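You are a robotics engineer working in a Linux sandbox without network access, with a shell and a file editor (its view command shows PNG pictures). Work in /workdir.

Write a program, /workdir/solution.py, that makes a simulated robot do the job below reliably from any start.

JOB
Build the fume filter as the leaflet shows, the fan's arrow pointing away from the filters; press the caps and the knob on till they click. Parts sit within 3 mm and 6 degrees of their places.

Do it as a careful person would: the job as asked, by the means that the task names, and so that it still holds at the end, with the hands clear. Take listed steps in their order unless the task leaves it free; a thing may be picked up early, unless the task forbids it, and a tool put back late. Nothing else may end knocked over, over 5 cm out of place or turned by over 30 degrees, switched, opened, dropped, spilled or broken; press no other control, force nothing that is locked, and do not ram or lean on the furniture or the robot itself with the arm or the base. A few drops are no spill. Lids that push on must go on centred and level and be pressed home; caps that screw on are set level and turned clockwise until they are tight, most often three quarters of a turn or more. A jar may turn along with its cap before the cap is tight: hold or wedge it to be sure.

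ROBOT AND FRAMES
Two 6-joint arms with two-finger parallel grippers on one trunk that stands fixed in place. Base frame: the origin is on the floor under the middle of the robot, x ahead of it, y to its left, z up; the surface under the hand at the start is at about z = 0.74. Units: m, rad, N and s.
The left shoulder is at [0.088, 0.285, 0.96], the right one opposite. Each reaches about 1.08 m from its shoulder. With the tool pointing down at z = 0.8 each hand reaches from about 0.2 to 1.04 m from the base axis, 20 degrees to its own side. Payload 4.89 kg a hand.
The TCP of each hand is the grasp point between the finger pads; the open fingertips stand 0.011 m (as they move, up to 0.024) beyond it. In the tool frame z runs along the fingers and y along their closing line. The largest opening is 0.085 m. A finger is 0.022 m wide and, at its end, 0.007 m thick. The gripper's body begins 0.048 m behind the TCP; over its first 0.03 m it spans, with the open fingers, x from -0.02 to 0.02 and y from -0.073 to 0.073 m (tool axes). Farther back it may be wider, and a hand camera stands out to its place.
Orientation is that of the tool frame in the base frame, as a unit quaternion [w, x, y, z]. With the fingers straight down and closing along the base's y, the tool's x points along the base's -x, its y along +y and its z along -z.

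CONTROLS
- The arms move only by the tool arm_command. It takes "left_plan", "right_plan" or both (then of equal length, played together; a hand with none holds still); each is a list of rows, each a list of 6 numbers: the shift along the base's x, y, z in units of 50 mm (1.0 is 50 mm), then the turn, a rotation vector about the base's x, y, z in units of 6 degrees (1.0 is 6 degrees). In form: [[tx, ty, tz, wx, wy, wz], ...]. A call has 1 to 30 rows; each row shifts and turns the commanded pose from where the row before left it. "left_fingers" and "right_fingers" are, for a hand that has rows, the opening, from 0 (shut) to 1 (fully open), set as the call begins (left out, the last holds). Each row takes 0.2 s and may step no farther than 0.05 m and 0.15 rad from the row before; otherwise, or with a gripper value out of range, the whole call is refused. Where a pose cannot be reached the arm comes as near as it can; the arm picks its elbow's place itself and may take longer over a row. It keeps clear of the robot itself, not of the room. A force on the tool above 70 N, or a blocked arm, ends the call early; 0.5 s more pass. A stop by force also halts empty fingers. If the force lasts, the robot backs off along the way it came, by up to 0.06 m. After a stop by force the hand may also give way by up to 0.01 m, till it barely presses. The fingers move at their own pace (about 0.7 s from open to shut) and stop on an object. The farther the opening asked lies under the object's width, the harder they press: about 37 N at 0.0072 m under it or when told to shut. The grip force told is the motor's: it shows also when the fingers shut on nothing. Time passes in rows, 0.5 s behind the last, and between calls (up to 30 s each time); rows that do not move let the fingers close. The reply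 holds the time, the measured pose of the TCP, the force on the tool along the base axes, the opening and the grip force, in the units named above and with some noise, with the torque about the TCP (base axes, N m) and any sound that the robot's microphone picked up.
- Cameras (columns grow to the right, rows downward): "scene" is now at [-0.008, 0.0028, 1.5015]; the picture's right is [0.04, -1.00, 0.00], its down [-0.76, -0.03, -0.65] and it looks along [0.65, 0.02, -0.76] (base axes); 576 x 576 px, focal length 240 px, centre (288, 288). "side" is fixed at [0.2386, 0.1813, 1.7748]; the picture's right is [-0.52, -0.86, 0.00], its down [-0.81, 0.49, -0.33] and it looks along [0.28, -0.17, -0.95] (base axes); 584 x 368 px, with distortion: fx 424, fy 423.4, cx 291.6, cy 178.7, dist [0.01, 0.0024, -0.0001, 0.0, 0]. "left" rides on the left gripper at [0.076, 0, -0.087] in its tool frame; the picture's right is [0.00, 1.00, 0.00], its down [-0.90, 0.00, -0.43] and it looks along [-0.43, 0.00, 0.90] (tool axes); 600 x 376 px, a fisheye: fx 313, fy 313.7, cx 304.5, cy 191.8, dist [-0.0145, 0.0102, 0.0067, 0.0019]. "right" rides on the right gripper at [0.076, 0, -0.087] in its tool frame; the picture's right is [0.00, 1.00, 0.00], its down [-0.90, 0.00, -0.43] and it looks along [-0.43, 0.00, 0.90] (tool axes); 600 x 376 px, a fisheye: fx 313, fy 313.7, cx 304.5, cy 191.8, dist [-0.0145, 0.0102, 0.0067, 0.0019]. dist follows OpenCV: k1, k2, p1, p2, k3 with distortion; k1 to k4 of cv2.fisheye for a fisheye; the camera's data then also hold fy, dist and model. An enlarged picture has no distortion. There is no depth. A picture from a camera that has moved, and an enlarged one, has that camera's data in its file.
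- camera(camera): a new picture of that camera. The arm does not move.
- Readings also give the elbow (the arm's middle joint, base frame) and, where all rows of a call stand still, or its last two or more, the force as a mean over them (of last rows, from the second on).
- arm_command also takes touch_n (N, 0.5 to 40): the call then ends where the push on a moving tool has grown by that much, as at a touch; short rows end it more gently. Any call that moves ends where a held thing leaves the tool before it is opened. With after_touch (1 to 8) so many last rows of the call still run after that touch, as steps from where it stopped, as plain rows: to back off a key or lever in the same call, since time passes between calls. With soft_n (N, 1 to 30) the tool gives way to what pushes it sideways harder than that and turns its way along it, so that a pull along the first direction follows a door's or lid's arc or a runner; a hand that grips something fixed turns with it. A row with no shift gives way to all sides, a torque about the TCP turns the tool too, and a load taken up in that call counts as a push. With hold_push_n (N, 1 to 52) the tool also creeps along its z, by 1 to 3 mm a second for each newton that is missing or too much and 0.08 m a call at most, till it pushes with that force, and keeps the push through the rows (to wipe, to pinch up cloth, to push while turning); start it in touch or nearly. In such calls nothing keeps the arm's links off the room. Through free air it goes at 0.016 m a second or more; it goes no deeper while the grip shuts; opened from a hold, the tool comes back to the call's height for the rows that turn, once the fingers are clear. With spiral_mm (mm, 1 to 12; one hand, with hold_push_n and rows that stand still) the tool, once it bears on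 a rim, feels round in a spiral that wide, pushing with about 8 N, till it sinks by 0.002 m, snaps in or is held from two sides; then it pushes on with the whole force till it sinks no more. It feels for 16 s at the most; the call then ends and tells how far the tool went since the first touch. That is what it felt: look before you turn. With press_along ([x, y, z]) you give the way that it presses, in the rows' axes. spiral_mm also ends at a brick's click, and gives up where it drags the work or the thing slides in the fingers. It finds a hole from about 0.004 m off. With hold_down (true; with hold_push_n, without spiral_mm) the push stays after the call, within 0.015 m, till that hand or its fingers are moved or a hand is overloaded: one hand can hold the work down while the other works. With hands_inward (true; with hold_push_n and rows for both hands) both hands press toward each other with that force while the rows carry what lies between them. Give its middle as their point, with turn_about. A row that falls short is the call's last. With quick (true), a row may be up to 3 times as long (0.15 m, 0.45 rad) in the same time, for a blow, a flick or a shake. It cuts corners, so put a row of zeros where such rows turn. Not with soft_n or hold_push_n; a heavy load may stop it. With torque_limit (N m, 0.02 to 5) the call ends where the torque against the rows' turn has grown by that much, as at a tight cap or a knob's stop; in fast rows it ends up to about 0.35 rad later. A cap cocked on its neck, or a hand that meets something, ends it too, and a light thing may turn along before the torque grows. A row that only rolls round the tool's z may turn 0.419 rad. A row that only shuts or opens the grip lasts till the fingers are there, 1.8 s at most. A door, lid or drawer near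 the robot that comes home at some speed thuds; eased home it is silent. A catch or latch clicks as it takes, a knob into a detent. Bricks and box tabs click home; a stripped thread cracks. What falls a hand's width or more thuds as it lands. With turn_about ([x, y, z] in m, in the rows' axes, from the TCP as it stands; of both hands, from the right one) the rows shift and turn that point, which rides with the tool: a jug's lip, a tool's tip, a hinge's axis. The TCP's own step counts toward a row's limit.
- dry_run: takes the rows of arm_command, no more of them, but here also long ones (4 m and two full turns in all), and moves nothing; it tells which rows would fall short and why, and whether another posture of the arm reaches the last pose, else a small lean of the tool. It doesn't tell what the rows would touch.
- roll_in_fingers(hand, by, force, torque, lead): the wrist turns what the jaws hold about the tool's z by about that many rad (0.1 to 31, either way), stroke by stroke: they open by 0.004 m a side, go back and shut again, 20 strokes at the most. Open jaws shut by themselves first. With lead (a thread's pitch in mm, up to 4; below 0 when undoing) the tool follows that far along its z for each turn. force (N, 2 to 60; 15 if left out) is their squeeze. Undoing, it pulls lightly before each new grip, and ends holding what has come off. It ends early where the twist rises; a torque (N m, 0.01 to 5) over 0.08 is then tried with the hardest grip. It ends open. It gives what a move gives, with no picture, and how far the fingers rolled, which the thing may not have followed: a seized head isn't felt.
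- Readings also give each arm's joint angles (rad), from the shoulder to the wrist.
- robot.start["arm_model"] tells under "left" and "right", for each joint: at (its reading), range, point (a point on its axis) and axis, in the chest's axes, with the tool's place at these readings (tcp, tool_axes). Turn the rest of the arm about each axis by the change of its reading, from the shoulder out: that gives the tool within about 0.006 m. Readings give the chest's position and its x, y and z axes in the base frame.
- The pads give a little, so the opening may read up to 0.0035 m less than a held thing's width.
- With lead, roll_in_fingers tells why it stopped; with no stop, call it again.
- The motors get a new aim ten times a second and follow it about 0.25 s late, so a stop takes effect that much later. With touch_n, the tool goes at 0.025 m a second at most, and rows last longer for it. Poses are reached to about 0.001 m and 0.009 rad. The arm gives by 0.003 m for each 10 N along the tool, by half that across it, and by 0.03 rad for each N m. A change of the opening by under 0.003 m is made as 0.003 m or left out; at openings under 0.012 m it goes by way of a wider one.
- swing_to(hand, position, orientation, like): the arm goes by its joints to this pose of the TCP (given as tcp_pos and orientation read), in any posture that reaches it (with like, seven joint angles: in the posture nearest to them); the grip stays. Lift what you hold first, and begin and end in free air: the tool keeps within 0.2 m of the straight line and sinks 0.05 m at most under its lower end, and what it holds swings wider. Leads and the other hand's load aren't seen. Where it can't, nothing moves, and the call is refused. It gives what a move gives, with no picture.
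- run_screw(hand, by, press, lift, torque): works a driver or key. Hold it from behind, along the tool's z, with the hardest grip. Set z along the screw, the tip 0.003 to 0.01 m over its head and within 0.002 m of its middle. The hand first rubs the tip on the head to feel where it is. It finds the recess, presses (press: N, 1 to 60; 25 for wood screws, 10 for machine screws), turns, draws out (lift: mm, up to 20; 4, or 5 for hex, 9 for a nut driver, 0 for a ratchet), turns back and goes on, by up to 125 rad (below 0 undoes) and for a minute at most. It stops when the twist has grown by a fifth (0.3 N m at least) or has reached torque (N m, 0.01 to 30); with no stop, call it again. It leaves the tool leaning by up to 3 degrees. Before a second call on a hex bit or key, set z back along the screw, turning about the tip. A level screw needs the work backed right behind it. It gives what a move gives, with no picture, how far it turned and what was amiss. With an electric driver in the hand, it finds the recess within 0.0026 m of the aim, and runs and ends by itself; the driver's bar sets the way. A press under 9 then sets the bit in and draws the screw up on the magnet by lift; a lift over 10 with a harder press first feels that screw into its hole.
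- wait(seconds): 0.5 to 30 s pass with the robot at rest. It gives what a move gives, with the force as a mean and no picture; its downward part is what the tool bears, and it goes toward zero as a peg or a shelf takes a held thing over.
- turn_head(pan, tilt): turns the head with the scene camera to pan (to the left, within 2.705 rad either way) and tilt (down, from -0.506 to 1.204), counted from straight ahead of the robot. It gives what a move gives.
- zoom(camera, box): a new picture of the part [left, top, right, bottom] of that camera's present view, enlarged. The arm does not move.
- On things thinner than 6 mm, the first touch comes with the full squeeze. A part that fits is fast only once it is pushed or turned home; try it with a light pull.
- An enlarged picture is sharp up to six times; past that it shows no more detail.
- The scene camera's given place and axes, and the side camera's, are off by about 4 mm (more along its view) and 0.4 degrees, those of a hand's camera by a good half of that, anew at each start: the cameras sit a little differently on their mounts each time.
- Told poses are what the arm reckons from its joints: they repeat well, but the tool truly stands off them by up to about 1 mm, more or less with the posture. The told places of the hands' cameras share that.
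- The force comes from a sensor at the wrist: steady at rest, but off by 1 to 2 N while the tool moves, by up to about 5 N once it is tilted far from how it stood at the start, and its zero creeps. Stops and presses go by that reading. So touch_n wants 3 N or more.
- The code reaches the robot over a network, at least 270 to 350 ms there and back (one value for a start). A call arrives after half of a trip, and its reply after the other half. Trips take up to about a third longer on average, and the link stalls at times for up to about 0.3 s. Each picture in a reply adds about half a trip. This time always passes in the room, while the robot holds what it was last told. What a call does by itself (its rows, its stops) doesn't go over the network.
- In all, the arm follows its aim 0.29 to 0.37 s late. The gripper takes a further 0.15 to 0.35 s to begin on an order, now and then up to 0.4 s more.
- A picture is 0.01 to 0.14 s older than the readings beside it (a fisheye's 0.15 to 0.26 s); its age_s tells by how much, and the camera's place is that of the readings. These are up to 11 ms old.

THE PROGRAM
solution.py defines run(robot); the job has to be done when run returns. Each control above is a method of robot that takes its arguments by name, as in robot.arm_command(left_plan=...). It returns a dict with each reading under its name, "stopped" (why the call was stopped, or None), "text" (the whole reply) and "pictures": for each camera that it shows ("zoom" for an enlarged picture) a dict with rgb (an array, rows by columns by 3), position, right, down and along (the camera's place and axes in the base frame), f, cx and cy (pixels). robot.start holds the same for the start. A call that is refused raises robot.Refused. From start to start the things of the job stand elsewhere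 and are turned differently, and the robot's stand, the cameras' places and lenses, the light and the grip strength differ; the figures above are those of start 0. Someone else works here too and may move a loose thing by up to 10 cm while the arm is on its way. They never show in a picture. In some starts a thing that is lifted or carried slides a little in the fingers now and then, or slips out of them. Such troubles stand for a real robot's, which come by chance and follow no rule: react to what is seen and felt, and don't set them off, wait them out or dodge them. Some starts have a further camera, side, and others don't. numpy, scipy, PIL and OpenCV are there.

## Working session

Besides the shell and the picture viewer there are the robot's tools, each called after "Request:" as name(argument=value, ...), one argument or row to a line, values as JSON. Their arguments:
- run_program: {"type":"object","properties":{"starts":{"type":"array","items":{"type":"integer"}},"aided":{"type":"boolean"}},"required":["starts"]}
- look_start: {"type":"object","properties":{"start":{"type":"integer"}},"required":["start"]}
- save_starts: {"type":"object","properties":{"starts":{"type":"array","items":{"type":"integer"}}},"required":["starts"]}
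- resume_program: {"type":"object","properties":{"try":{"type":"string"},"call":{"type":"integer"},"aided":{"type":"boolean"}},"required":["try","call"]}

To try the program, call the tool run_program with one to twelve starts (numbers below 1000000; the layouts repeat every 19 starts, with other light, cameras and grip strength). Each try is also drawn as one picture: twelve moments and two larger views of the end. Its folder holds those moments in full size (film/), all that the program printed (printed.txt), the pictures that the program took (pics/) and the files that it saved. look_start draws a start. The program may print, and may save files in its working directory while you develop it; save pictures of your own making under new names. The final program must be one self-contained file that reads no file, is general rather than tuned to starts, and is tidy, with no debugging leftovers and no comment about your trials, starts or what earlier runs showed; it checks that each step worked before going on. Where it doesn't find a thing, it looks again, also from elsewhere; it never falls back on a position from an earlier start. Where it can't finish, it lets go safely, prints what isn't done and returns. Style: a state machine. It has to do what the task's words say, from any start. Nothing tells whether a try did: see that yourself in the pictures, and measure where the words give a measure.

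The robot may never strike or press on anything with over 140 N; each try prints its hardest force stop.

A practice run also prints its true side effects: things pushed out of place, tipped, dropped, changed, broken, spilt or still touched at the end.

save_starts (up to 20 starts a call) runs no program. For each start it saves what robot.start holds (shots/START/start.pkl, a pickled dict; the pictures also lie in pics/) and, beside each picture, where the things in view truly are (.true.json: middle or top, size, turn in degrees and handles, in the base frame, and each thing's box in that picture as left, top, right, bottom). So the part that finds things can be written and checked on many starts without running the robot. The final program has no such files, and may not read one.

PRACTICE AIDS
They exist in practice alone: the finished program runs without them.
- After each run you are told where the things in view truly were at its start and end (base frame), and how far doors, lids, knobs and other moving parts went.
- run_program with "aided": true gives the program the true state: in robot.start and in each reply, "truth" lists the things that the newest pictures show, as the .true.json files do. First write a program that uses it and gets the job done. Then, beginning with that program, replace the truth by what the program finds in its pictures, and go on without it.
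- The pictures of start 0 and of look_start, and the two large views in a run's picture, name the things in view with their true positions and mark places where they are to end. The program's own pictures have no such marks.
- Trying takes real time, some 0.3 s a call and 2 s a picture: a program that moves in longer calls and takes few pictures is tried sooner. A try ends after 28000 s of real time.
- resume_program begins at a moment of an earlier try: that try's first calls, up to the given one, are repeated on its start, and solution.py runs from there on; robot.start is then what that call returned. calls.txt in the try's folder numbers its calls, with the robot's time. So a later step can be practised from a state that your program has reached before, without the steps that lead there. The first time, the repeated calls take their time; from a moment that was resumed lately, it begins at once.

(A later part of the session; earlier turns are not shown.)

```bash
cd /workdir && cat dev/src/30_arm.py
```

```text
# ---------------------------------------------------------------- arms

FULL_OPENING = 0.0853
WRIST_TO_TCP, WRIST_LINK, WRIST_OFFSET, ARM_LENGTH = 0.242, 0.1, 0.134, 0.817
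HALF_TABLE = 0.64
CARRY_Z, CLEAR_Z = TABLE_Z + 0.135, TABLE_Z + 0.13
STILL = [0.0] * 6


def fingertip(opening):
    """How far the fingertips stand beyond the TCP."""
    return 0.0244 - 0.057 + np.sqrt(0.057 ** 2 - (opening / 2 - 0.0053) ** 2)


def gripper_boxes(opening):
    """In the tool frame: the two pads and fingers, then the knuckles, the body, the wrist and the camera."""
    y, tip = opening / 2 / MM, fingertip(opening) / MM
    return ([box(-11, 11, s * y, s * (y + 7), tip - 38, tip) for s in (-1, 1)]
            + [box(-9, 9, s * (y + 7), s * (y + 13.2), tip - 40, tip - 6) for s in (-1, 1)]
            + [box(-19, 19, s * min(y, max(y - 14, 10)), s * (y + 32), -52, tip - 39) for s in (-1, 1)]
            + [box(-20, 20, -73, 73, -90, -50), box(-36, 36, -36, 36, -290, -76),
               box(30, 100, -15, 15, -120, -76), box(-59, -30, -18, 18, -120, -74)])


def upward(tool):
    """The steepest way up along the pads."""
    return unit(Z - tool[2, 1] * tool[:3, 1])


class Slipped(Exception):
    """The held part has left the fingers."""


class Arm:
    """An arm with its gripper and camera. load holds the boxes of what it carries, in the tool frame."""

    def __init__(self, robot, name):
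        self.robot, self.name = robot, name
        self.side = 1 if name == "left" else -1
        self.shoulder = np.array(robot.start["chest position"]) + robot.start["arm_model"][name]["point"][0]
        self.middle, self.keep_out, self.load, self.clicked = -0.07 * self.side, [], [], False
        self.read(robot.start)
        self.lens = robot.start["pictures"][name]
        self.mount = inverse(self.pose) @ camera_pose(self.lens)
        self.correction = np.eye(4)

    def read(self, reply):
        w, x, y, z = reply[self.name + "_orientation"]
        self.pose = pose(reply[self.name + "_tcp_pos"], Rotation.from_quat([x, y, z, w]).as_matrix())
        self.opening = reply[self.name + "_opening"]
        self.clicked |= any("heard" in line and ("snap" in line or "click" in line) for line in reply["text"].splitlines())
        if self.load and (self.opening < 0.001 or "left the tool" in str(reply["stopped"])):
            self.load = []
            raise Slipped
        return reply

    def posture(self, T):
        """For a tool pose: the reach that is left, the arm's heading, its last joint's angle and points along its wrist."""
        wrist = T[:3, 3] - WRIST_TO_TCP * T[:3, 2]
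        out = wrist - self.shoulder
        pan = heading(out) + self.side * np.arcsin(WRIST_OFFSET / max(np.hypot(out[0], out[1]), 1.5 * WRIST_OFFSET))
        across = np.array([-np.sin(pan), np.cos(pan), 0])
        link = unit(np.cross(T[:3, 2], across))
        span = np.linalg.norm(out - WRIST_LINK * link + self.side * WRIST_OFFSET * across)
        roll = np.arctan2(link @ -T[:3, 1], -link @ T[:3, 0])
        housing = wrist - WRIST_LINK * link + self.side * np.linspace(-0.04, 0.2, 7)[:, None] * across
        return ARM_LENGTH - span, pan, roll, housing

    def reaches(self, T, spare=0.006):
        """Whether the arm can take a pose with its wrist over the table, beyond whose end a wall may stand."""
        left, _, roll, housing = self.posture(T)
        return spare < left < 0.52 and abs(roll) < 2.9 and self.side * (housing[-1, 1] - self.middle) < HALF_TABLE

    @property
    def rest(self):
        return pose([0.35, self.middle + 0.42 * self.side, 1.17], DOWN)

    def way(self, start, goal):
        """Poses from start to goal, a row apart, turning the way round that the last joint allows."""
        tilts = [swing(-Z, T[:3, 2]) for T in (start, goal)]
        yaws = [heading(-turn(-t) @ T[:3, 0]) for t, T in zip(tilts, (start, goal))]
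        allowed = sum(self.posture(goal)[1:3]) - sum(self.posture(start)[1:3])
        spin = allowed + wrap(yaws[1] - yaws[0] - allowed)
        angle = np.hypot(spin, np.linalg.norm(tilts[1] - tilts[0])) * 1.1
        count = int(max(np.linalg.norm(goal[:3, 3] - start[:3, 3]) / 0.045, angle / 0.14)) + 1
        return [pose(start[:3, 3] + s * (goal[:3, 3] - start[:3, 3]),
                     turn(tilts[0] + s * (tilts[1] - tilts[0])) @ turn((yaws[0] + s * spin) * Z) @ DOWN)
                for s in np.arange(1, count + 1) / count]

    def aloft(self, T):
        """The nearest pose within reach in which gripper and load clear all that stands on the table."""
        points = corners(gripper_boxes(0.02) + self.load)
        T = shifted(T, max(CARRY_Z - apply(T, points)[:, 2].min(), 0) * Z)
        for _ in range(80):
            left, _, _, housing = self.posture(T)
            if self.side * (housing[-1, 1] - self.middle) > HALF_TABLE:
                T = shifted(T, -3 * MM * self.side * Y)
            elif left < 0.004 or distance(apply(T, points), self.keep_out) < 0.012:
                T = shifted(T, 3 * MM * level(self.shoulder - T[:3, 3]))
            else:
                break
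        return T

    def hover(self, tool):
        """The pose above a grasp from which the fingers come down by feel."""
        heights = np.linspace(max(0.035, CLEAR_Z - tool[2, 3]), 0.035, 8)
        poses = [shifted(tool, height * upward(tool)) for height in heights]
        return next((T for T in poses if self.reaches(T)), poses[-1])

    def play(self, steps, opening=None, **options):
        """Runs rows given as shift (m) and turn (rad); tells whether a stop ended them."""
        steps = np.array(steps, float)
        shifts = np.diff(np.round(np.cumsum(steps[:, :3], 0), 4), axis=0, prepend=0)
        rows = np.c_[shifts / 0.05, np.degrees(steps[:, 3:]) / 6].tolist()
        if opening is not None:
            options[self.name + "_fingers"] = float(np.clip(opening / FULL_OPENING, 0, 1))
        for first in range(0, len(rows), 30):
            if self.read(self.robot.arm_command(**{self.name + "_plan": rows[first:first + 30]}, **options))["stopped"]:
                return True
        return False

    def move(self, *goals, opening=None, **options):
        path = [self.pose]
        for goal in goals:
            path += self.way(path[-1], goal)
        return self.play([difference(b, a) for a, b in zip(path, path[1:])] + [STILL] * 2, opening, **options)

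    def travel(self, goal, opening=None):
        """Goes up, across and down to the goal; tells whether it got there."""
        for _ in range(2):
            up, over = self.aloft(self.pose), self.aloft(goal)
            stopped = self.move(up, up, *[self.aloft(T) for T in self.way(up, over)], over, goal, opening=opening)
            if stopped or near(self.pose, goal, 4 * MM, 0.04):
                return not stopped
        return False

    def park(self):
        if not near(self.pose, self.aloft(self.rest), 0.03, 0.1):
            self.travel(self.aloft(self.rest))

    def shift(self, d, step=0.04, **options):
        count = int(np.linalg.norm(d) / step) + 1
        return self.play([np.r_[np.asarray(d) / count, 0, 0, 0]] * count + [STILL], **options)

    def fingers(self, opening):
        """Sets the opening and waits till the fingers stand."""
        self.play([STILL] * 5, opening)
        for _ in range(4):
            before = self.opening
            self.play([STILL])
            if abs(self.opening - before) < 0.3 * MM:
                break

    def settle(self, goal, point, rise, within=0.2 * MM, angle=0.003):
        """Brings a point of the tool frame exactly over its place at the goal pose.

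        The arm leaves out very small steps, so each correction is made as the end of a larger one, rise higher up.
        """
        for attempt in range(10):
            if not near(self.pose, goal, 0.012, 0.05):
                return
            spin = difference(goal, self.pose)[3:]
            turning = np.abs(spin) > np.array([0.008, 0.008, angle]) * (1 + attempt / 8)
            spin = spin * turning
            miss = apply(goal, point) - self.pose[:3, 3] - turn(spin) @ self.pose[:3, :3] @ point
            moving = np.r_[np.abs(miss[:2]) > within * (1 + attempt / 8), False]
            if not (moving.any() or turning.any()):
                return
            away = np.r_[moving * 10 * MM * np.array([-1, self.side, 0]), turning * np.array([0.04, 0.04, 0.09])]
            back = np.r_[miss * moving - away[:3], turn_of(turn(spin) @ turn(-away[3:]))]
            count = int(rise / 0.04) + 1
            up, down = np.r_[rise * Z, 0, 0, 0] / count, np.r_[(miss[2] - rise) * Z, 0, 0, 0] / count
            self.play([up] * count + [away, STILL, back, STILL] + [down] * count + [STILL])

    def facing(self, target, eye):
        """A tool pose near eye in which the camera looks at the target, with the tool as upright as can be."""
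        for _ in range(40):
            options = []
            for yaw in np.radians(np.arange(-120, 121, 15)):
                R = turn(yaw * Z) @ DOWN
                lean = swing(R @ self.mount[:3, :3] @ unit(Z - 0.1 * Y), unit(target - eye))
                T = pose(eye - turn(lean) @ R @ self.mount[:3, 3], turn(lean) @ R)
                if self.reaches(T, 0.02):
                    options.append((np.linalg.norm(lean) + 0.12 * abs(yaw), T))
            if options:
                return min(options, key=lambda option: option[0])[1]
            eye = eye + 0.015 * level(np.array([0.5, self.middle + 0.2 * self.side, 0]) - eye)
        return self.pose

    def eye(self, T=None):
        return (self.pose if T is None else T) @ self.mount @ self.correction

    def pixels(self, points):
        """Where points lie in the hand camera's whole (fisheye) picture."""
        local = apply(inverse(self.eye()), points)
        radius = np.maximum(np.hypot(local[:, 0], local[:, 1]), 1e-9)
        theta = np.arctan2(radius, local[:, 2])
        return local[:, :2] * (self.lens["f"] * theta / radius)[:, None] + [self.lens["cx"], self.lens["cy"]]

    def look(self, points, margin=0.0):
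        """An enlarged picture of the part of the view that holds these points, with a margin around them."""
        height, width = self.lens["rgb"].shape[:2]
        around = (np.reshape(points, (-1, 1, 3)) + margin * np.array(AXES)).reshape(-1, 3)
        reply = self.robot.zoom(camera=self.name, box=square_around(self.pixels(around), width, height))
        return Picture(reply["pictures"]["zoom"], self, placed(self.pose, gripper_boxes(self.opening)))
```

```bash
cd /workdir && cat dev/src/40_plan.py
```

```text
# ---------------------------------------------------------------- choosing hand and grasp

# A window is held by its upper edge and let go this far above its seat: lower down the fingers would meet the filters.
WINDOW_DROP = 20.5 * MM
FARTHEST = 0.92
TILTS = np.radians([0, 10, -10, 20, -20, 28, -28, 36, -36, 45, -45])


@dataclass(eq=False)
class Grasp:
    """The tool's pose in a part's frame, the width between the pads, and how far down its sides they go.

    With no width, the shut fingertips drag the part by its top or, with no depth either, push its side.
    """
    tool: np.ndarray
    width: float
    depth: float
    cost: float

    @property
    def opening(self):
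        return min(self.width + 11 * MM, FULL_OPENING) if self.width else 0.0

    @property
    def release(self):
        return max(self.width + 3.5 * MM, 13 * MM)


@dataclass
class Move:
    """One move of a part: to its place (final), to where it is easier to take, or to the other hand, which takes it (onward)."""
    cost: float
    part: Part
    arm: Arm
    grasp: Grasp
    start: np.ndarray
    goal: np.ndarray
    final: bool = False
    onward: "Move" = None


@functools.cache
def gripper_skin(opening):
    boxes = gripper_boxes(opening)
    return skin(boxes[:4], 3 * MM), skin(boxes[4:], 8 * MM)


def round_grasps(shape):
    """Grasps of a cap or knob: the lower corner of the leaning fingertips goes down beside it almost to its floor.

    Between rails it goes only just past the middle, which holds the part well enough to carry it.
    """
    for (closing, up), tilt in itertools.product([(s * Y, up) for s in (1, -1) for up in AXES[:4]] + [(Z, X), (-Z, X)], TILTS):
        side, width, top, share = np.cross(up, closing), 2 * abs(closing @ shape.half), abs(up @ shape.half), abs(tilt) / TILTS.max()
        R = turn(tilt * closing) @ np.c_[side, closing, -up]
        way = 1 if R[:, 0] @ up <= 0 else -1
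        for depth, beyond, cost in [(2 * top - (2.5 - share) * MM, 11 - 7 * share, 0)] + [(top + MM, 1, 1.5)] * (tilt ** 2 > 0.6):
            corner = (top - depth) * up + way * beyond * MM * side
            yield Grasp(pose(corner - R @ [way * 11 * MM, 0, fingertip(width)], R), width, depth, cost)


@functools.cache
def grasps(shape):
    """Grasps over each face of a shape, leaning about the line along which the fingers close."""
    if not shape.folds:
        return list(round_grasps(shape))
    middle, half = (3 * MM * Z, np.array([38, 7, 11]) * MM) if shape is LID else (np.zeros(3), shape.half)
    deep = WINDOW_DROP - 0.5 * MM if shape is WINDOW else 22 * MM
    slides = {WINDOW: (14, 34, 60), LID: (0,)}.get(shape, (0, -18, 18, -32, 32))
    found = []
    for closing, up in itertools.product(AXES, [Z] if shape is LID else AXES):
        width, top, side = 2 * abs(closing @ half), abs(up @ half), np.cross(up, closing)
        if closing @ up or width > 0.082 or shape is LID and closing[0]:
            continue
        full = min(deep, 2 * top - min(0.4 * top, 2.5 * MM))
        depths = (full, 0.011) if full > 0.015 and shape is not LID else (full,)
        for depth, tilt, slide in itertools.product(depths, TILTS, slides):
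            R, inset = turn(tilt * closing) @ np.c_[side, closing, -up], min(depth / 2, top)
            reach = (depth - inset - 11 * MM * abs(np.sin(tilt))) / np.cos(tilt)
            tool = pose(middle + (top - inset) * up + slide * MM * side + (reach - fingertip(width)) * R[:, 2], R)
            if (abs(slide) + 8) * MM < abs(side @ half) and distance(apply(tool, gripper_skin(width)[1]), shape.boxes) > 2 * MM:
                awkward = abs(slide - slides[0]) / 32 + (width > 0.05) + 2 * (depth < full) + 2 * abs(tilt) * (full < 0.015)
                found.append(Grasp(tool, width, depth, awkward))
    return found


def alike(shape, T):
    """All poses in which a shape looks as it does at T."""
    folds = shape.folds or 24
    return [T @ pose(R=turn(2 * np.pi * k / folds * Z) @ turn(flip * np.pi * X))
            for k in range(folds) for flip in range(1 + shape.reversible)]


class Relief:
    """How high things stand around a place, on a millimetre grid that is turned like the place."""
    SIZE = 900

    def __init__(self, T, boxes, floor=TABLE_Z):
        self.boxes = boxes
        self.to_grid = inverse(pose(T[:3, 3] * [1, 1, 0], turn(heading(T[:3, 0]) * Z)))
        heights = np.full((self.SIZE, self.SIZE), floor, np.float32)
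        for points in sorted((apply(self.to_grid, corners([b])) for b in boxes), key=lambda points: points[:, 2].max()):
            hull = cv2.convexHull(((points[:, :2] / MM + self.SIZE / 2) * 16).astype(np.int32))
            cv2.fillConvexPoly(heights, hull, max(points[:, 2].max(), floor), shift=4)
        self.heights = {margin: cv2.dilate(heights, np.ones((2 * margin + 1,) * 2)) for margin in (0, 3, 10, 45)}

    def gap(self, points, margin):
        """How far points, given in the grid's frame, stay above everything within margin (mm) of them."""
        cells = (points[:, :2] / MM + (self.SIZE + 1) / 2).astype(int).clip(0, self.SIZE - 1)
        return (points[:, 2] - self.heights[margin][cells[:, 1], cells[:, 0]]).min()


def shunned(tool, barred):
    """How much a tool pose is like those that have failed."""
    return sum((tool[:3, 1] @ B[:3, 1]) ** 2 * np.exp(-(np.linalg.norm(tool[:2, 3] - B[:2, 3]) / 0.018) ** 2)
               * (2 + 2 * near(tool, B, 1, 0.3)) for B in barred)


def grazing(tool, grasp, clutter):
    """How much the fingers would come down on or close to rails and pins."""
    x, y, z = apply(inverse(tool), clutter).T
    inside = np.minimum.reduce([11 * MM - np.abs(x), grasp.opening / 2 + 13 * MM - np.abs(y), np.abs(y) - grasp.width / 2, fingertip(grasp.width) - z])
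    return min(np.clip(inside / MM + 4, 0, 5).sum() / 15, 5) + 2 * (inside > -0.5 * MM).any()


def hold_costs(shape, poses, options, arms, relief, clutter=np.zeros((0, 3)), barred=(), on_base=False, limit=np.inf):
    """For each arm and grasp (whose own cost is below the limit), how awkward it is to hold a shape in the best of these poses, and which that is."""
    costs = np.full((len(poses), len(arms), len(options)), np.inf)
    screens = [(B, half) for B, half in relief.boxes if distance(poses[0][None, :3, 3] + 0.05 * Z, [(B, half)], 1) < 0.1]
    for (i, T), (k, grasp) in itertools.product(enumerate(poses), enumerate(options)):
        if T[2, :3] @ grasp.tool[:3, 2] > -0.66 or grasp.cost > limit:
            continue
        tool, opening = T @ grasp.tool, grasp.release if on_base else grasp.opening
        fingers, body = (apply(relief.to_grid @ tool, points) for points in gripper_skin(opening))
        if relief.gap(fingers, 0) < 0.3 * MM or relief.gap(body, 3) < 3 * MM:
            continue
        tilt = np.arccos(min(-tool[2, 2], 1))
        cost = (tilt / 0.5) ** 2 + on_base * (tilt / 0.55) ** 4 + 0.7 * (relief.gap(fingers, 3) < 0) + 0.7 * (relief.gap(body, 10) < 8 * MM)
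        cost += grazing(tool, grasp, clutter) + shunned(tool, barred)
        cost += 1.5 * hidden(T[None, :3, 3] + 0.015 * Z, arms[0].eye(shifted(tool, 0.03 * Z))[:3, 3], screens, 0)[0]
        high = shifted(tool, (CARRY_Z + 0.005 - bottom(shape, T)) * Z)
        for j, (arm, other) in enumerate(zip(arms, arms[::-1])):
            _, _, roll, housing = arm.posture(tool)
            apart = np.linalg.norm(np.array([tool[:2, 3], housing[0, :2]]) - other.rest[:2, 3], axis=1).min()
            if (apart > 0.26 and arm.reaches(tool) and relief.gap(apply(relief.to_grid, housing), 45) > 0.06
                    and arm.reaches(high if on_base else shifted(tool, 0.045 * upward(tool)))):
                stretch = min(np.exp(-arm.posture(high)[0] / 0.015), 2)
                costs[i, j, k] = cost + 0.08 * roll ** 2 + stretch + 3 * max(-arm.side * (tool[1, 3] - arm.middle), 0)
    return costs.min(0), costs.argmin(0)


def resting_poses(shape, spot):
    """The ways in which a shape can be set down safely at a spot on the table."""
    ups = [Z] if shape in (LID, POST) else [up for up in AXES if shape.half[up == 0].min() > 4.5 * MM] if shape.folds else [Z, X]
    return [pose(spot + abs(up @ shape.half) * Z, turn(yaw * Z) @ upended(up)) for up in ups for yaw in np.radians(np.arange(0, 360, 30))]


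def let_go(shape, T):
    """How high a shape may be let go that is to rest at T: a round part may drop a little."""
    return shifted(T, 5.5 * MM * (not shape.folds) * Z)


def meeting(shape, first, last, arms, spot):
    """The easiest way to pass a part from hand to hand over the spot: cost, giver, both grasps and the part's pose."""
    tools = np.array([grasp.tool for grasp in grasps(shape)])
    apart = np.linalg.norm(tools[:, None, :3, 3] - tools[:, :3, 3], axis=2) > 0.034
    crossing = np.abs(tools[:, :3, 2] @ tools[:, :3, 2].T - 0.1) < 0.45
    totals = np.where(apart & crossing, first[:, :, None] + last[::-1, None], np.inf)
    pairs = np.argwhere(np.isfinite(totals))
    for j, k, m in pairs[np.argsort(totals[tuple(pairs.T)])[:4000]]:
        give, take = grasps(shape)[k], grasps(shape)[m]
        down, across = unit(give.tool[:3, 2] + take.tool[:3, 2]), unit(give.tool[:3, 2] - take.tool[:3, 2]) * arms[j].side
        R = np.array([np.cross(across, down), -across, -down])
        T = pose(spot + 0.23 * Z - R @ take.tool[:3, 3], R)
        if (arms[j].reaches(T @ give.tool, 0.02) and arms[1 - j].reaches(T @ take.tool, 0.02)
                and distance(apply(give.tool, np.vstack(gripper_skin(give.opening))),
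                             placed(take.tool, gripper_boxes(take.opening + 0.01))) > 6 * MM):
            return totals[j, k, m], j, k, m, T
    return np.inf, 0, 0, 0, None


def poking(point, R):
    """The tool pose, turned by R, in which the shut fingertips just touch a point from above."""
    tips = gripper_skin(0)[0] @ R.T
    return pose(point - tips[tips[:, 2] < tips[:, 2].min() + MM].mean(0), R)


def cheapest(costs):
    index = np.unravel_index(costs.argmin(), costs.shape)
    return costs[index], *index


class Planner:
    """The ways to get a part that lies among other things to its goal or, if it has none yet, out of the way."""

    def __init__(self, part, goal, arms, others, clutter, barred):
        self.part, self.goal, self.arms, self.others, self.barred = part, goal, arms, others, barred
        self.clutter = clutter[np.linalg.norm(clutter - part.pose[:3, 3], axis=1) < 0.12]
        self.shape = shape = part.shape
        # The pads roll a lying post square as they close.
        self.grasps, self.starts = grasps(shape), alike(shape, unrolled(part.pose) if shape is POST else part.pose)
        self.own = np.array([grasp.cost for grasp in self.grasps])
        self.relief = Relief(part.pose, others, min(bottom(shape, part.pose), TABLE_Z + TRAY))
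        first, self.which = hold_costs(shape, self.starts, self.grasps, arms, self.relief, self.clutter, barred)
        self.first, self.last = first + self.own, first + np.inf
        if goal is not None:
            goals = alike(shape, shifted(goal, WINDOW_DROP * (shape is WINDOW) * Z))
            self.last, self.ending = hold_costs(shape, goals, self.grasps, arms, Relief(goal, others), on_base=True, limit=9 * shape.folds)
        self.direct = self.move(*cheapest(self.first + self.finishing(part.pose)))

    def finishing(self, T):
        """A part that has a top goes to the base only after it has been seen standing upright."""
        return self.last if self.shape.reversible or T[2, 2] > 0.9 else self.last + np.inf

    def move(self, cost, j, k, destination=None):
        final = destination is None and np.isfinite(cost)
        return Move(cost, self.part, self.arms[j], self.grasps[k], self.starts[self.which[j, k]],
                    alike(self.shape, self.goal)[self.ending[j, k]] if final else destination, final)

    def staged(self, spot):
        """The first move of the easiest way, with stops at the spot or a change of hands over it."""
        shape, rests, relief = self.shape, resting_poses(self.shape, spot), Relief(pose(spot), self.others)
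        holding = functools.partial(hold_costs, options=self.grasps, arms=self.arms, relief=relief, limit=1.6 + (shape.half.min() < 0.007))
        takes = np.array([holding(shape, [T], barred=self.barred)[0] for T in rests])
        puts = np.array([holding(shape, [let_go(shape, T)])[0] for T in rests]) if self.barred or not shape.folds else takes
        by_rest = puts + (np.inf if self.goal is not None else np.array([2.0 * (T[2, 2] < 0.9) for T in rests])[:, None, None])
        for _ in range(3 * (self.goal is not None)):
            to_go = (takes + self.own + np.minimum([self.finishing(T) for T in rests], by_rest.min(0))).min((1, 2))
            by_rest = puts + 3 + to_go[:, None, None]
        cost, n, j, k = cheapest(self.first + by_rest)
        moves = [self.direct, self.move(cost, j, k, rests[n])]
        if shape.reversible:
            cost, j, k, m, T = meeting(shape, self.first, self.last + self.own + 5, self.arms, spot)
            if T is not None:
                moves.append(self.move(cost, j, k, T))
                moves[-1].onward = self.move(0, 1 - j, m)
        return min(moves, key=lambda move: move.cost)

    def ways_out(self, spot):
        """Short slides of the part, each with how much harder it makes the easiest way over the table to the spot; the best first."""
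        T, step, middle = self.part.pose, 5, Relief.SIZE // 2
        rails = [(pose(point), np.full(3, MM / 2)) for point in self.clutter]
        limits = [(pose([x, spot[1], TABLE_Z]), np.array([0.1, 0.7, 0.1])) for x in (spot[0] - 0.17, FARTHEST + 0.1)]
        heights = Relief(T, self.others + rails + limits).heights[0] - 2 * MM
        foot = Relief(T, self.part.boxes).heights[0][middle - 130:middle + 131, middle - 130:middle + 131] > TABLE_Z + MM
        toil, underside = np.float32(1), T[2, 3] - abs(upper_axis(T) @ self.shape.half)
        for height, weight in ((bottom(self.shape, T), 0.1), (underside, 3)):
            overlap = cv2.filter2D((heights > height).astype(np.float32), -1, foot.astype(np.float32))
            toil = toil + weight * np.sqrt(overlap[::step, ::step].clip(0))

        def cells(points):
            return tuple(((apply(self.relief.to_grid, points)[..., 1::-1] / MM + middle) / step).round().astype(int).clip(0, len(toil) - 1).T)

        to_go = np.full_like(toil, 1e9)
        to_go[cells(spot)] = 0
        for k in range(2 * len(toil)):
            to_go = np.minimum(to_go, toil + cv2.erode(to_go, cv2.getStructuringElement(k % 2, (3, 3))))
        found = []
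        for angle, length in itertools.product(np.radians(np.arange(0, 360, 15)), (0.025, 0.05) if self.shape.folds else (0.025,)):
            way = length * turn(angle * Z) @ X
            spent = toil[cells(T[:3, 3] + np.outer(np.linspace(0.1, 1, 10), way))].mean() * length / MM / step
            gained = to_go[cells(T[:3, 3])] - to_go[cells(T[:3, 3] + way)]
            found.append((6 * (1 - min(gained / spent, 1)) + 0.025 / length, way))
        return sorted(found, key=lambda option: option[0])

    def strokes(self, way):
        """The fingertips' poses for dragging the part this way by its top, and for pushing it from behind."""
        shape, T, ahead = self.shape, self.part.pose, level(way)
        turns = [turn((heading(way) + yaw) * Z) @ turn(tilt * Y) @ DOWN for yaw in np.arange(8) * np.pi / 4 for tilt in TILTS[[0, 3, 4, 7, 8]]]
        slope, points, drags, pushes = np.arccos(min(np.abs(T[2, :3]).max(), 1)), core(shape, T), [], []
        for axis in [0 * Z] + [axis for axis in AXES if np.linalg.norm(T[:2, :3] @ (axis * shape.half)) > 0.02]:
            point, off = apply(T, 0.55 * axis * shape.half), 0.7 * abs(np.cross(ahead, T[:3, :3] @ axis)[2])
            top = point + (1 - entry(point + Z, -Z[None], self.part.boxes, 0)[0] - 2 * MM) * Z
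            drags += [Grasp(inverse(T) @ poking(top, R), 0, 0.03, off + 14 * slope + 3 * (not shape.folds)) for R in turns]
            lane = points[np.abs((points - point) @ np.cross(Z, ahead)) < 9 * MM]
            rear = lane[lane @ ahead < (lane @ ahead).min() + 5 * MM]
            behind = point + ((rear[0] - point) @ ahead - (0.021 if np.ptp(points[:, 2]) < 0.03 else 0.038)) * ahead
            behind[2] -= self.relief.gap(apply(self.relief.to_grid, behind + np.outer(np.linspace(0, 1, 9), way)), 10) - 2 * MM
            if behind[2] < rear[:, 2].max():
                pushes += [Grasp(inverse(T) @ poking(behind, R), 0, 0, 1 + 2 * off) for R in turns]
        return drags, pushes

    def shoved(self, spot, earlier):
        """The best stroke of the shut fingers for sliding the part toward the spot, other than those made from here before."""
        shape, T, best = self.shape, self.part.pose, self.move(np.inf, 0, 0)
        around, earlier = Relief(T, self.others + self.part.boxes), [move for move in earlier if near(move.start, T, 0.012, np.pi)]
        for detour, way in self.ways_out(spot)[:30]:
            for options, relief in zip(self.strokes(way), (self.relief, around)) if detour < best.cost else ():
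                extra = [detour + option.cost + sum(max(level(way) @ level((move.goal - move.start)[:3, 3]), 0) ** 4
                                                    * (6 if move.grasp.depth == option.depth else 1.5) for move in earlier) for option in options]
                if min(extra, default=np.inf) > best.cost:
                    continue
                costs = hold_costs(shape, [T], options, self.arms, relief, self.clutter, self.barred)[0] + extra
                for k in np.flatnonzero(costs.min(0) < best.cost):
                    later = sum(hold_costs(shape, [shifted(T, share * way)], [options[k]], self.arms, self.relief, self.clutter)[0] for share in (0.5, 1))
                    cost, j = cheapest(costs[:, k] + later[:, 0] / 4)
                    best = Move(cost, self.part, self.arms[j], options[k], T, shifted(T, way)) if cost < best.cost else best
        return best
```

```bash
cd /workdir && sed -n 1,300p dev/src/50_task.py
```

```text
# ---------------------------------------------------------------- the job

# How far (mm) a part sinks from its first contact to its seat.
SLOT = 8
ENTRY = {POST: ROD_TOP - PLATE, SCREEN: SLOT, PLEATED: SLOT, CARBON: SLOT, FAN: SLOT, GRILLE: POST_TOP - PLATE, WINDOW: POST_TOP - PLATE,
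         LID: ROD_TOP - POST_TOP, CAP: ROD_TOP - LID_TOP, KNOB: SHAFT_TOP - COLLAR_TOP}
# Where a held part leaves its place in view (mm): away from the camera, to the side, and above its first contact.
VANTAGE = {WINDOW: (0, 40, 20), LID: (0, 110, 25), CAP: (0, 0, 30), KNOB: (0, 0, 30)}
SEARCH_ORDER = (FAN, CARBON, SCREEN, LID, GRILLE, POST, PLEATED, WINDOW, CAP, KNOB)
SEATED, SQUARE = 2.5 * MM, np.radians(4)
MOST_VISITS = 30


class Head:
    correction = np.eye(4)


class GiveUp(Exception):
    """The job can't be finished."""


class Job:
    """The state machine: each state is a method that does its part of the work and returns the next state."""

    def __init__(self, robot):
        self.robot = robot
        self.arms = [Arm(robot, "left"), Arm(robot, "right")]
        self.arm, self.base, self.move, self.held, self.last_seen = self.arms[0], None, None, None, None
        self.leaflet, self.trays, self.loose, self.built, self.barred, self.shoves, self.phantoms = [], [], [], [], [], [], []
        self.steps, self.visits, self.clutter = list(STEPS), Counter(), np.zeros((0, 3))
        self.ready, self.doubt, self.sweeps, self.fumbles, self.misses = False, 6, 0, 0, 0

    def run(self):
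        state = self.find_base
        while state:
            try:
                state = self.enter(state)
            except Slipped:
                state = self.recover
            except (GiveUp, self.robot.Refused) as reason:
                print(f"Stopped: {reason}.")
                state = None if state == self.finish else self.finish
        print("Not done: " + ", ".join(shape.name for shape, _ in self.steps) if self.steps else "The fume filter is built.")

    def enter(self, state):
        self.visits[state] += 1
        if self.visits[state] > MOST_VISITS * (1 + (state == self.choose)):
            raise GiveUp(f"no headway with the {self.shape.name}")
        return state()

    # ---- what is known about the table

    @property
    def shape(self):
        return self.steps[0][0]

    @property
    def part(self):
        return self.move.part

    @property
    def seat(self):
        return self.base @ self.steps[0][1]

    def boxes(self, but=None):
        """Everything that stands on the table and the trays."""
        built = BASE.boxes + [b for shape, T in self.built for b in placed(T, shape.boxes)]
        return placed(self.base, built) + self.leaflet + [b for part in self.loose if part is not but for b in part.boxes]

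    def screens(self, but=None):
        """Everything that can't be seen through."""
        loose = [b for part in self.loose if part is not but and part.shape is not WINDOW for b in part.boxes]
        return placed(self.base, assembly([step for step in self.built if step is not but]).boxes) + self.leaflet + loose

    def strays(self):
        """The loose parts that lie on the base."""
        return [part for part in self.loose if distance(core(part.shape, part.pose), placed(self.base, OVER_BASE)) < 0]

    def plausible(self, shape, T, slack):
        """Whether a part can be there: not inside something else, not in the air, and not where a closer look has shown none."""
        solids = [(B, half) for B, half in self.boxes() + self.trays if half.min() > 2 * MM and half is not RIBS[1]]
        gap, ground = distance(core(shape, T), solids), RAIL_TOP if shape.folds else TABLE_Z + TRAY
        borne = gap < 12 * MM + slack or bottom(shape, T) < ground + 4 * MM + slack
        denied = [same(shape, T, K, 0.01, 0.14 if shape.folds else 0.2) for other, K in self.phantoms if other is shape and near(T, K, 0.012, np.pi)]
        return gap > -slack and borne and len(denied) < 3 and not any(denied)

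    def areas(self):
        return [self.base[:3, 3] + d for d in ([-0.02, 0.31, 0], [-0.02, -0.31, 0], [-0.05, 0, 0])]

    def free_spot(self, part):
        """The roomiest place on the bare table between the base and the robot."""
        spots = [self.base[:3, 3] + [x, y, 0] for x in (-0.19, -0.18, -0.17) for y in (0, -0.025, 0.025, -0.05, 0.05, -0.08, 0.08)]
        return max(spots, key=lambda spot: distance(spot[None] + 0.01 * Z, self.boxes(part) + self.trays, 0.07))

    def planner(self, part):
        wanted = part.shape is self.shape and all(stray is part for stray in self.strays())
        return Planner(part, self.seat if wanted else None, self.arms, self.boxes(part) + self.trays, self.clutter, self.barred)

    def easiest(self, parts):
        """The easiest move for one of these parts: straight to its place, else in stages; one that can't be taken is shoved."""
        planners = sorted(map(self.planner, parts), key=lambda planner: planner.direct.cost + 3 * (planner.part.merit < SURE))
        for planner in planners:
            if self.fumbles % 4 < 2 or planner.part.pose[2, 3] - bottom(planner.shape, planner.part.pose) > 0.035:
                move = planner.direct if planner.direct.cost < 4.5 else planner.staged(self.free_spot(planner.part))
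                if np.isfinite(move.cost):
                    return move
        return min((planner.shoved(self.free_spot(planner.part), self.shoves) for planner in planners), key=lambda move: move.cost)

    def bar(self, tool):
        self.barred.append(tool)
        self.fumbles += 1

    def target(self):
        """Where the held part belongs, turned as planned. A panel belongs between its two posts, wherever they stand."""
        at = self.steps[0][1]
        if self.shape in (GRILLE, WINDOW):
            posts = sorted((T for shape, T in self.built if shape is POST), key=lambda T: abs((T[:3, 3] - at[:3, 3]) @ at[:3, 0]))
            a, b = (mouth(T, at[:3, 3]) for T in posts[:2])
            line = level(a - b) * np.sign((a - b) @ at[:3, 1])
            at = pose(np.r_[(a + b)[:2] / 2, at[2, 3]], turn(swing(at[:3, 1], line)) @ at[:3, :3])
        return closest(self.shape, self.base @ at, self.move.goal)

    def height(self):
        """How far the held part is above its seat."""
        return (self.arm.pose @ self.held)[2, 3] - self.seat[2, 3]

    # ---- looking

    def use(self, arm):
        for other in self.arms:
            if other is not arm:
                other.park()
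        self.arm = arm

    def views(self, centre, reach, variant=0):
        """Pictures of an area from three sides."""
        self.use(self.arms[int(centre[1] < self.base[1, 3])])
        target, pictures = np.r_[centre[:2], TABLE_Z + 0.04], []
        for d in ([-0.16, -0.17 * self.arm.side, 0.4], [0, 0, 0.42], [-0.16, 0.17 * self.arm.side, 0.4]):
            d = turn(0.7 * variant * Z) @ d * (0.55 + 1.8 * reach)
            self.arm.travel(self.arm.facing(target, target + d), FULL_OPENING)
            pictures.append(self.arm.look(target + reach * np.array([X, -X, Y, -Y])))
        return pictures

    def recheck(self, shape, T, pictures, others):
        """Where a part is now that was at T; None if the pictures give a good view of that place and don't show it."""
        if views_of(shape, T, pictures, others) < 1.5:
            return T
        now, merit = sight(shape, T, pictures, (2, 2, 1, 3, 3, 3), others)
        return now if merit > SURE else T if merit > 0.7 * SEEN else None

    def take_stock(self, pictures, centre, reach):
        """Follows the parts that were pushed, forgets those that are gone, and looks around a point for the missing ones."""
        for part in list(self.loose):
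            T = self.recheck(part.shape, part.pose, pictures, self.screens(part))
            if T is None:
                self.loose.remove(part)
            elif not near(T, part.pose, 2 * MM, 0.03):
                part.pose = rested(part.shape, T)
        low, high = centre[:2] - reach, np.minimum(centre[:2] + reach, self.base[:2, 3] + [0.28, 1])
        floors = [(TABLE_Z + height, low, high) for height in (TRAY, 0)]
        low, high = np.maximum(low, self.base[:2, 3] - 0.14), np.minimum(high, self.base[:2, 3] + 0.14)
        if self.ready and (low < high).all():
            tops = {20} | {LID_TOP if self.shape in (CAP, KNOB) else POST_TOP - 1 for shape, _ in self.built if shape is not POST}
            floors += [(TABLE_Z + top * MM, low, high) for top in tops]
        self.find_missing(Survey(pictures, floors, self.plausible))

    def find_missing(self, survey):
        for shape in SEARCH_ORDER:
            known = sum(part.shape is shape for part in self.loose)
            missing = sum(step[0] is shape for step in self.steps) - known
            if missing > 0:
                self.loose += survey.find(shape, missing, self.screens(), self.ready, self.ready and shape is self.shape and not known)

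    def undo_knocked(self, pictures):
        """Takes the steps up again whose filters or fan no longer stand in their slots."""
        for step in [step for step in reversed(self.built) if ENTRY[step[0]] == SLOT]:
            shape, seat = step[0], self.base @ step[1]
            T = self.recheck(shape, seat, pictures, self.screens(step))
            if T is None or not near(T, seat, SEATED + MM, SQUARE * 1.25):
                self.built = [other for other in self.built if other is not step]
                self.steps.insert(0, min(STEPS, key=lambda nominal: np.linalg.norm(nominal[1][:3, 3] - step[1][:3, 3])))

    def measure_base(self, pictures, spread, others=()):
        T, support = fit(assembly(self.built), self.base, pictures, (spread, spread, 0.7, 0.05, 0.05, spread / 2.5), others)
        if support > 0.45:
            self.base = pose(T[:3, 3], turn(heading(T[:3, 0]) * Z))
        return support > 0.45

    def side_view(self):
        """A picture of the window's place from the other hand, whose camera is put right by the base in it."""
        other, middle = self.arms[self.arm is self.arms[0]], self.seat[:3, 3] + 0.05 * Z
        ways = [np.array([-np.cos(a), other.side * np.sin(a), 0]) for a in np.radians([50, 35, 65, 90])]
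        way = max(ways, key=lambda way: min(abs(way @ self.seat[:3, 0]), 0.6))
        view = other.facing(middle, middle + 0.33 * way + 0.21 * Z)
        if not near(other.pose, view, 0.02, 0.1):
            other.travel(view, FULL_OPENING)
        picture = other.look(corners(placed(self.base, [box(-115, 115, -65, 65, 0, 200)])))
        picture.blockers += placed(self.arm.pose, gripper_boxes(self.arm.opening))
        T, support = fit(assembly(self.built), self.base, [picture], (2, 2, 2, 0.05, 0.05, 0.2))
        if support > 0.45:
            picture.told = self.base @ inverse(T) @ picture.told
        return picture

    def look_at_load(self):
        return self.arm.look(apply(self.arm.pose, corners(self.arm.load)), 0.012)

    def measure_held(self, pictures, may_have_slid=True):
        """Corrects the held part's pose in the hand, by much only where the pictures or a miss show that it slid."""
        shape, start, axes, others = self.part.shape, self.arm.pose @ self.held, self.arm.pose[:3, :3], self.screens()
        T, support = fit(shape, start, pictures, (0.6, 0.35, 0.5, 0.35, 0.4, 0.2), others, axes)
        for drop in (0, 7 * MM, 14 * MM) if may_have_slid else ():
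            slid, better = fit(shape, shifted(start, -drop * Z), pictures, (4, 0.35, 4, 0.35, 4, 0.3), others, axes)
            if better > max(support + (0.01 if self.misses % 2 else 0.06), 0.45):
                T, support = slid, better
        self.held = inverse(self.arm.pose) @ T
        self.arm.load = placed(self.held, shape.boxes)

    def look_past(self, spread, close):
        """Measures the held part and the base in the same view. A window, seen edge on, needs the other hand's view too."""
        arm, shape = self.arm, self.shape
        opening = corners([(shifted(self.seat, (ENTRY[shape] * MM - shape.half[2]) * Z), shape.half * [1, 1, 0])])
        pictures = [self.look_at_load(), arm.look(opening, 0.06)]
        found = self.measure_base(pictures, spread, placed(arm.pose, arm.load))
        if shape is not WINDOW:
            self.measure_held(pictures[:1])
        elif close and found:
            self.measure_held([pictures[0], self.side_view()])
        return found

    def vantage(self, height):
        """The tool's pose for looking past the held part at its place."""
        back, aside, _ = VANTAGE.get(self.shape, (20, 0, 0))
        tool = self.target() @ inverse(self.held)
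        across = tool[:3, 1] * np.sign(tool[:3, 1] @ (self.arm.shoulder - tool[:3, 3]))
        return shifted(tool, height * Z + (aside * level(across) - back * level(tool[:3, 0])) * MM)

    # ---- states

    def find_base(self):
        """Looks from the head for the base, with whatever stands on it, and for the leaflet behind it."""
        for arm in self.arms:
            if arm.load:
                arm.travel(arm.aloft(pose(self.areas()[arm.side < 0], arm.pose[:3, :3])))
            else:
                arm.park()
        for pan, tilt in ((0, 0.8), (0.25, 0.8), (-0.25, 0.8), (0, 1.0)):
            self.robot.turn_head(pan=pan, tilt=tilt)
            pictures = [Picture(self.robot.zoom(camera="scene", box=[168, 158, 408, 398])["pictures"]["zoom"], Head, [])]
            starts = [K @ inverse(at) for shape, at in [(BASE, np.eye(4))] + self.built if shape in (BASE, LID)
                      for _, T in likely_places(shape, np.eye(3), TABLE_Z + bottom(shape, at), pictures, (0.4, -0.4), (1.1, 0.4), count=4)
                      for K in alike(shape, T)]
            fits = [fit(assembly(self.built), T, pictures, (5, 5, 0.1, 0.1, 0.1, 3)) for T in starts]
            T, support = max(fits, key=lambda found: found[1], default=(None, 0))
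            if support > 0.5:
                self.base, self.doubt, middle = T, 12, T[:2, 3]
                for _, L in likely_places(LEAFLET, np.eye(3), TABLE_Z, pictures, middle + [0.08, -0.18], middle + [0.3, 0.18], count=1):
                    self.leaflet = self.leaflet or placed(L, LEAFLET.boxes)
                return self.carry if self.arm.load else self.choose if self.ready else self.get_ready
        raise GiveUp("the base can't be seen")

    def get_ready(self):
        """Calibrates each hand's camera on the base and surveys the table."""
        survey = []
        for arm in self.arms:
            arm.middle, arm.keep_out = self.base[1, 3], self.leaflet
        for arm, area in zip(self.arms, self.areas()):
            self.use(arm)
            over, pictures = np.r_[self.base[:2, 3], TABLE_Z + 0.24], []
            back = level(arm.shoulder - over)
            while arm.posture(pose(over, DOWN))[0] < 0.03:
                over = over + 0.01 * back
            aside = 0.1 * np.cross(Z, back)
            for yaw, d in ((-1.7, 0), (0, aside + 0.04 * back), (0, -aside + 0.04 * back), (0, 0), (1.7, 0)):
                arm.travel(pose(over + d, turn((heading(-back) + yaw) * Z) @ DOWN), FULL_OPENING)
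                pictures.append(arm.look(apply(self.base, corners([box(-120, 120, -114, 70, 0, 30)]))))
            self.base, good = calibrate(arm, pictures, self.base, (20, 20, 0.01, 0.01, 0.01, 5))
            if good < 4:
                return self.find_base
            survey += self.views(area, 0.25)
        survey += self.views(self.free_spot(None), 0.16)
        self.trays = [b for area in self.areas()[:2] for b in find_tray(survey, area, self.screens())]
        self.take_stock(survey, self.base[:3, 3], np.array([0.3, 0.62]))
        order = [shape for shape, _ in STEPS]
        self.steps.sort(key=lambda step: (order.index(step[0]), -(self.base @ step[1])[0, 3] * (step[0] is not CARBON)))
        self.ready, self.doubt = True, 6
        return self.choose

    def choose(self):
        """Picks the part, the hand and the grasp for the next step."""
        if not self.steps:
            return self.finish
        parts = [part for part in self.loose if part.shape is self.shape]
        for part in parts:
            if self.shape.folds and same(self.shape, part.pose, self.seat, SEATED, SQUARE):
                self.loose.remove(part)
                return self.tick_off(part.pose)
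        parts = self.strays() or parts
        if not parts:
            return self.search
```

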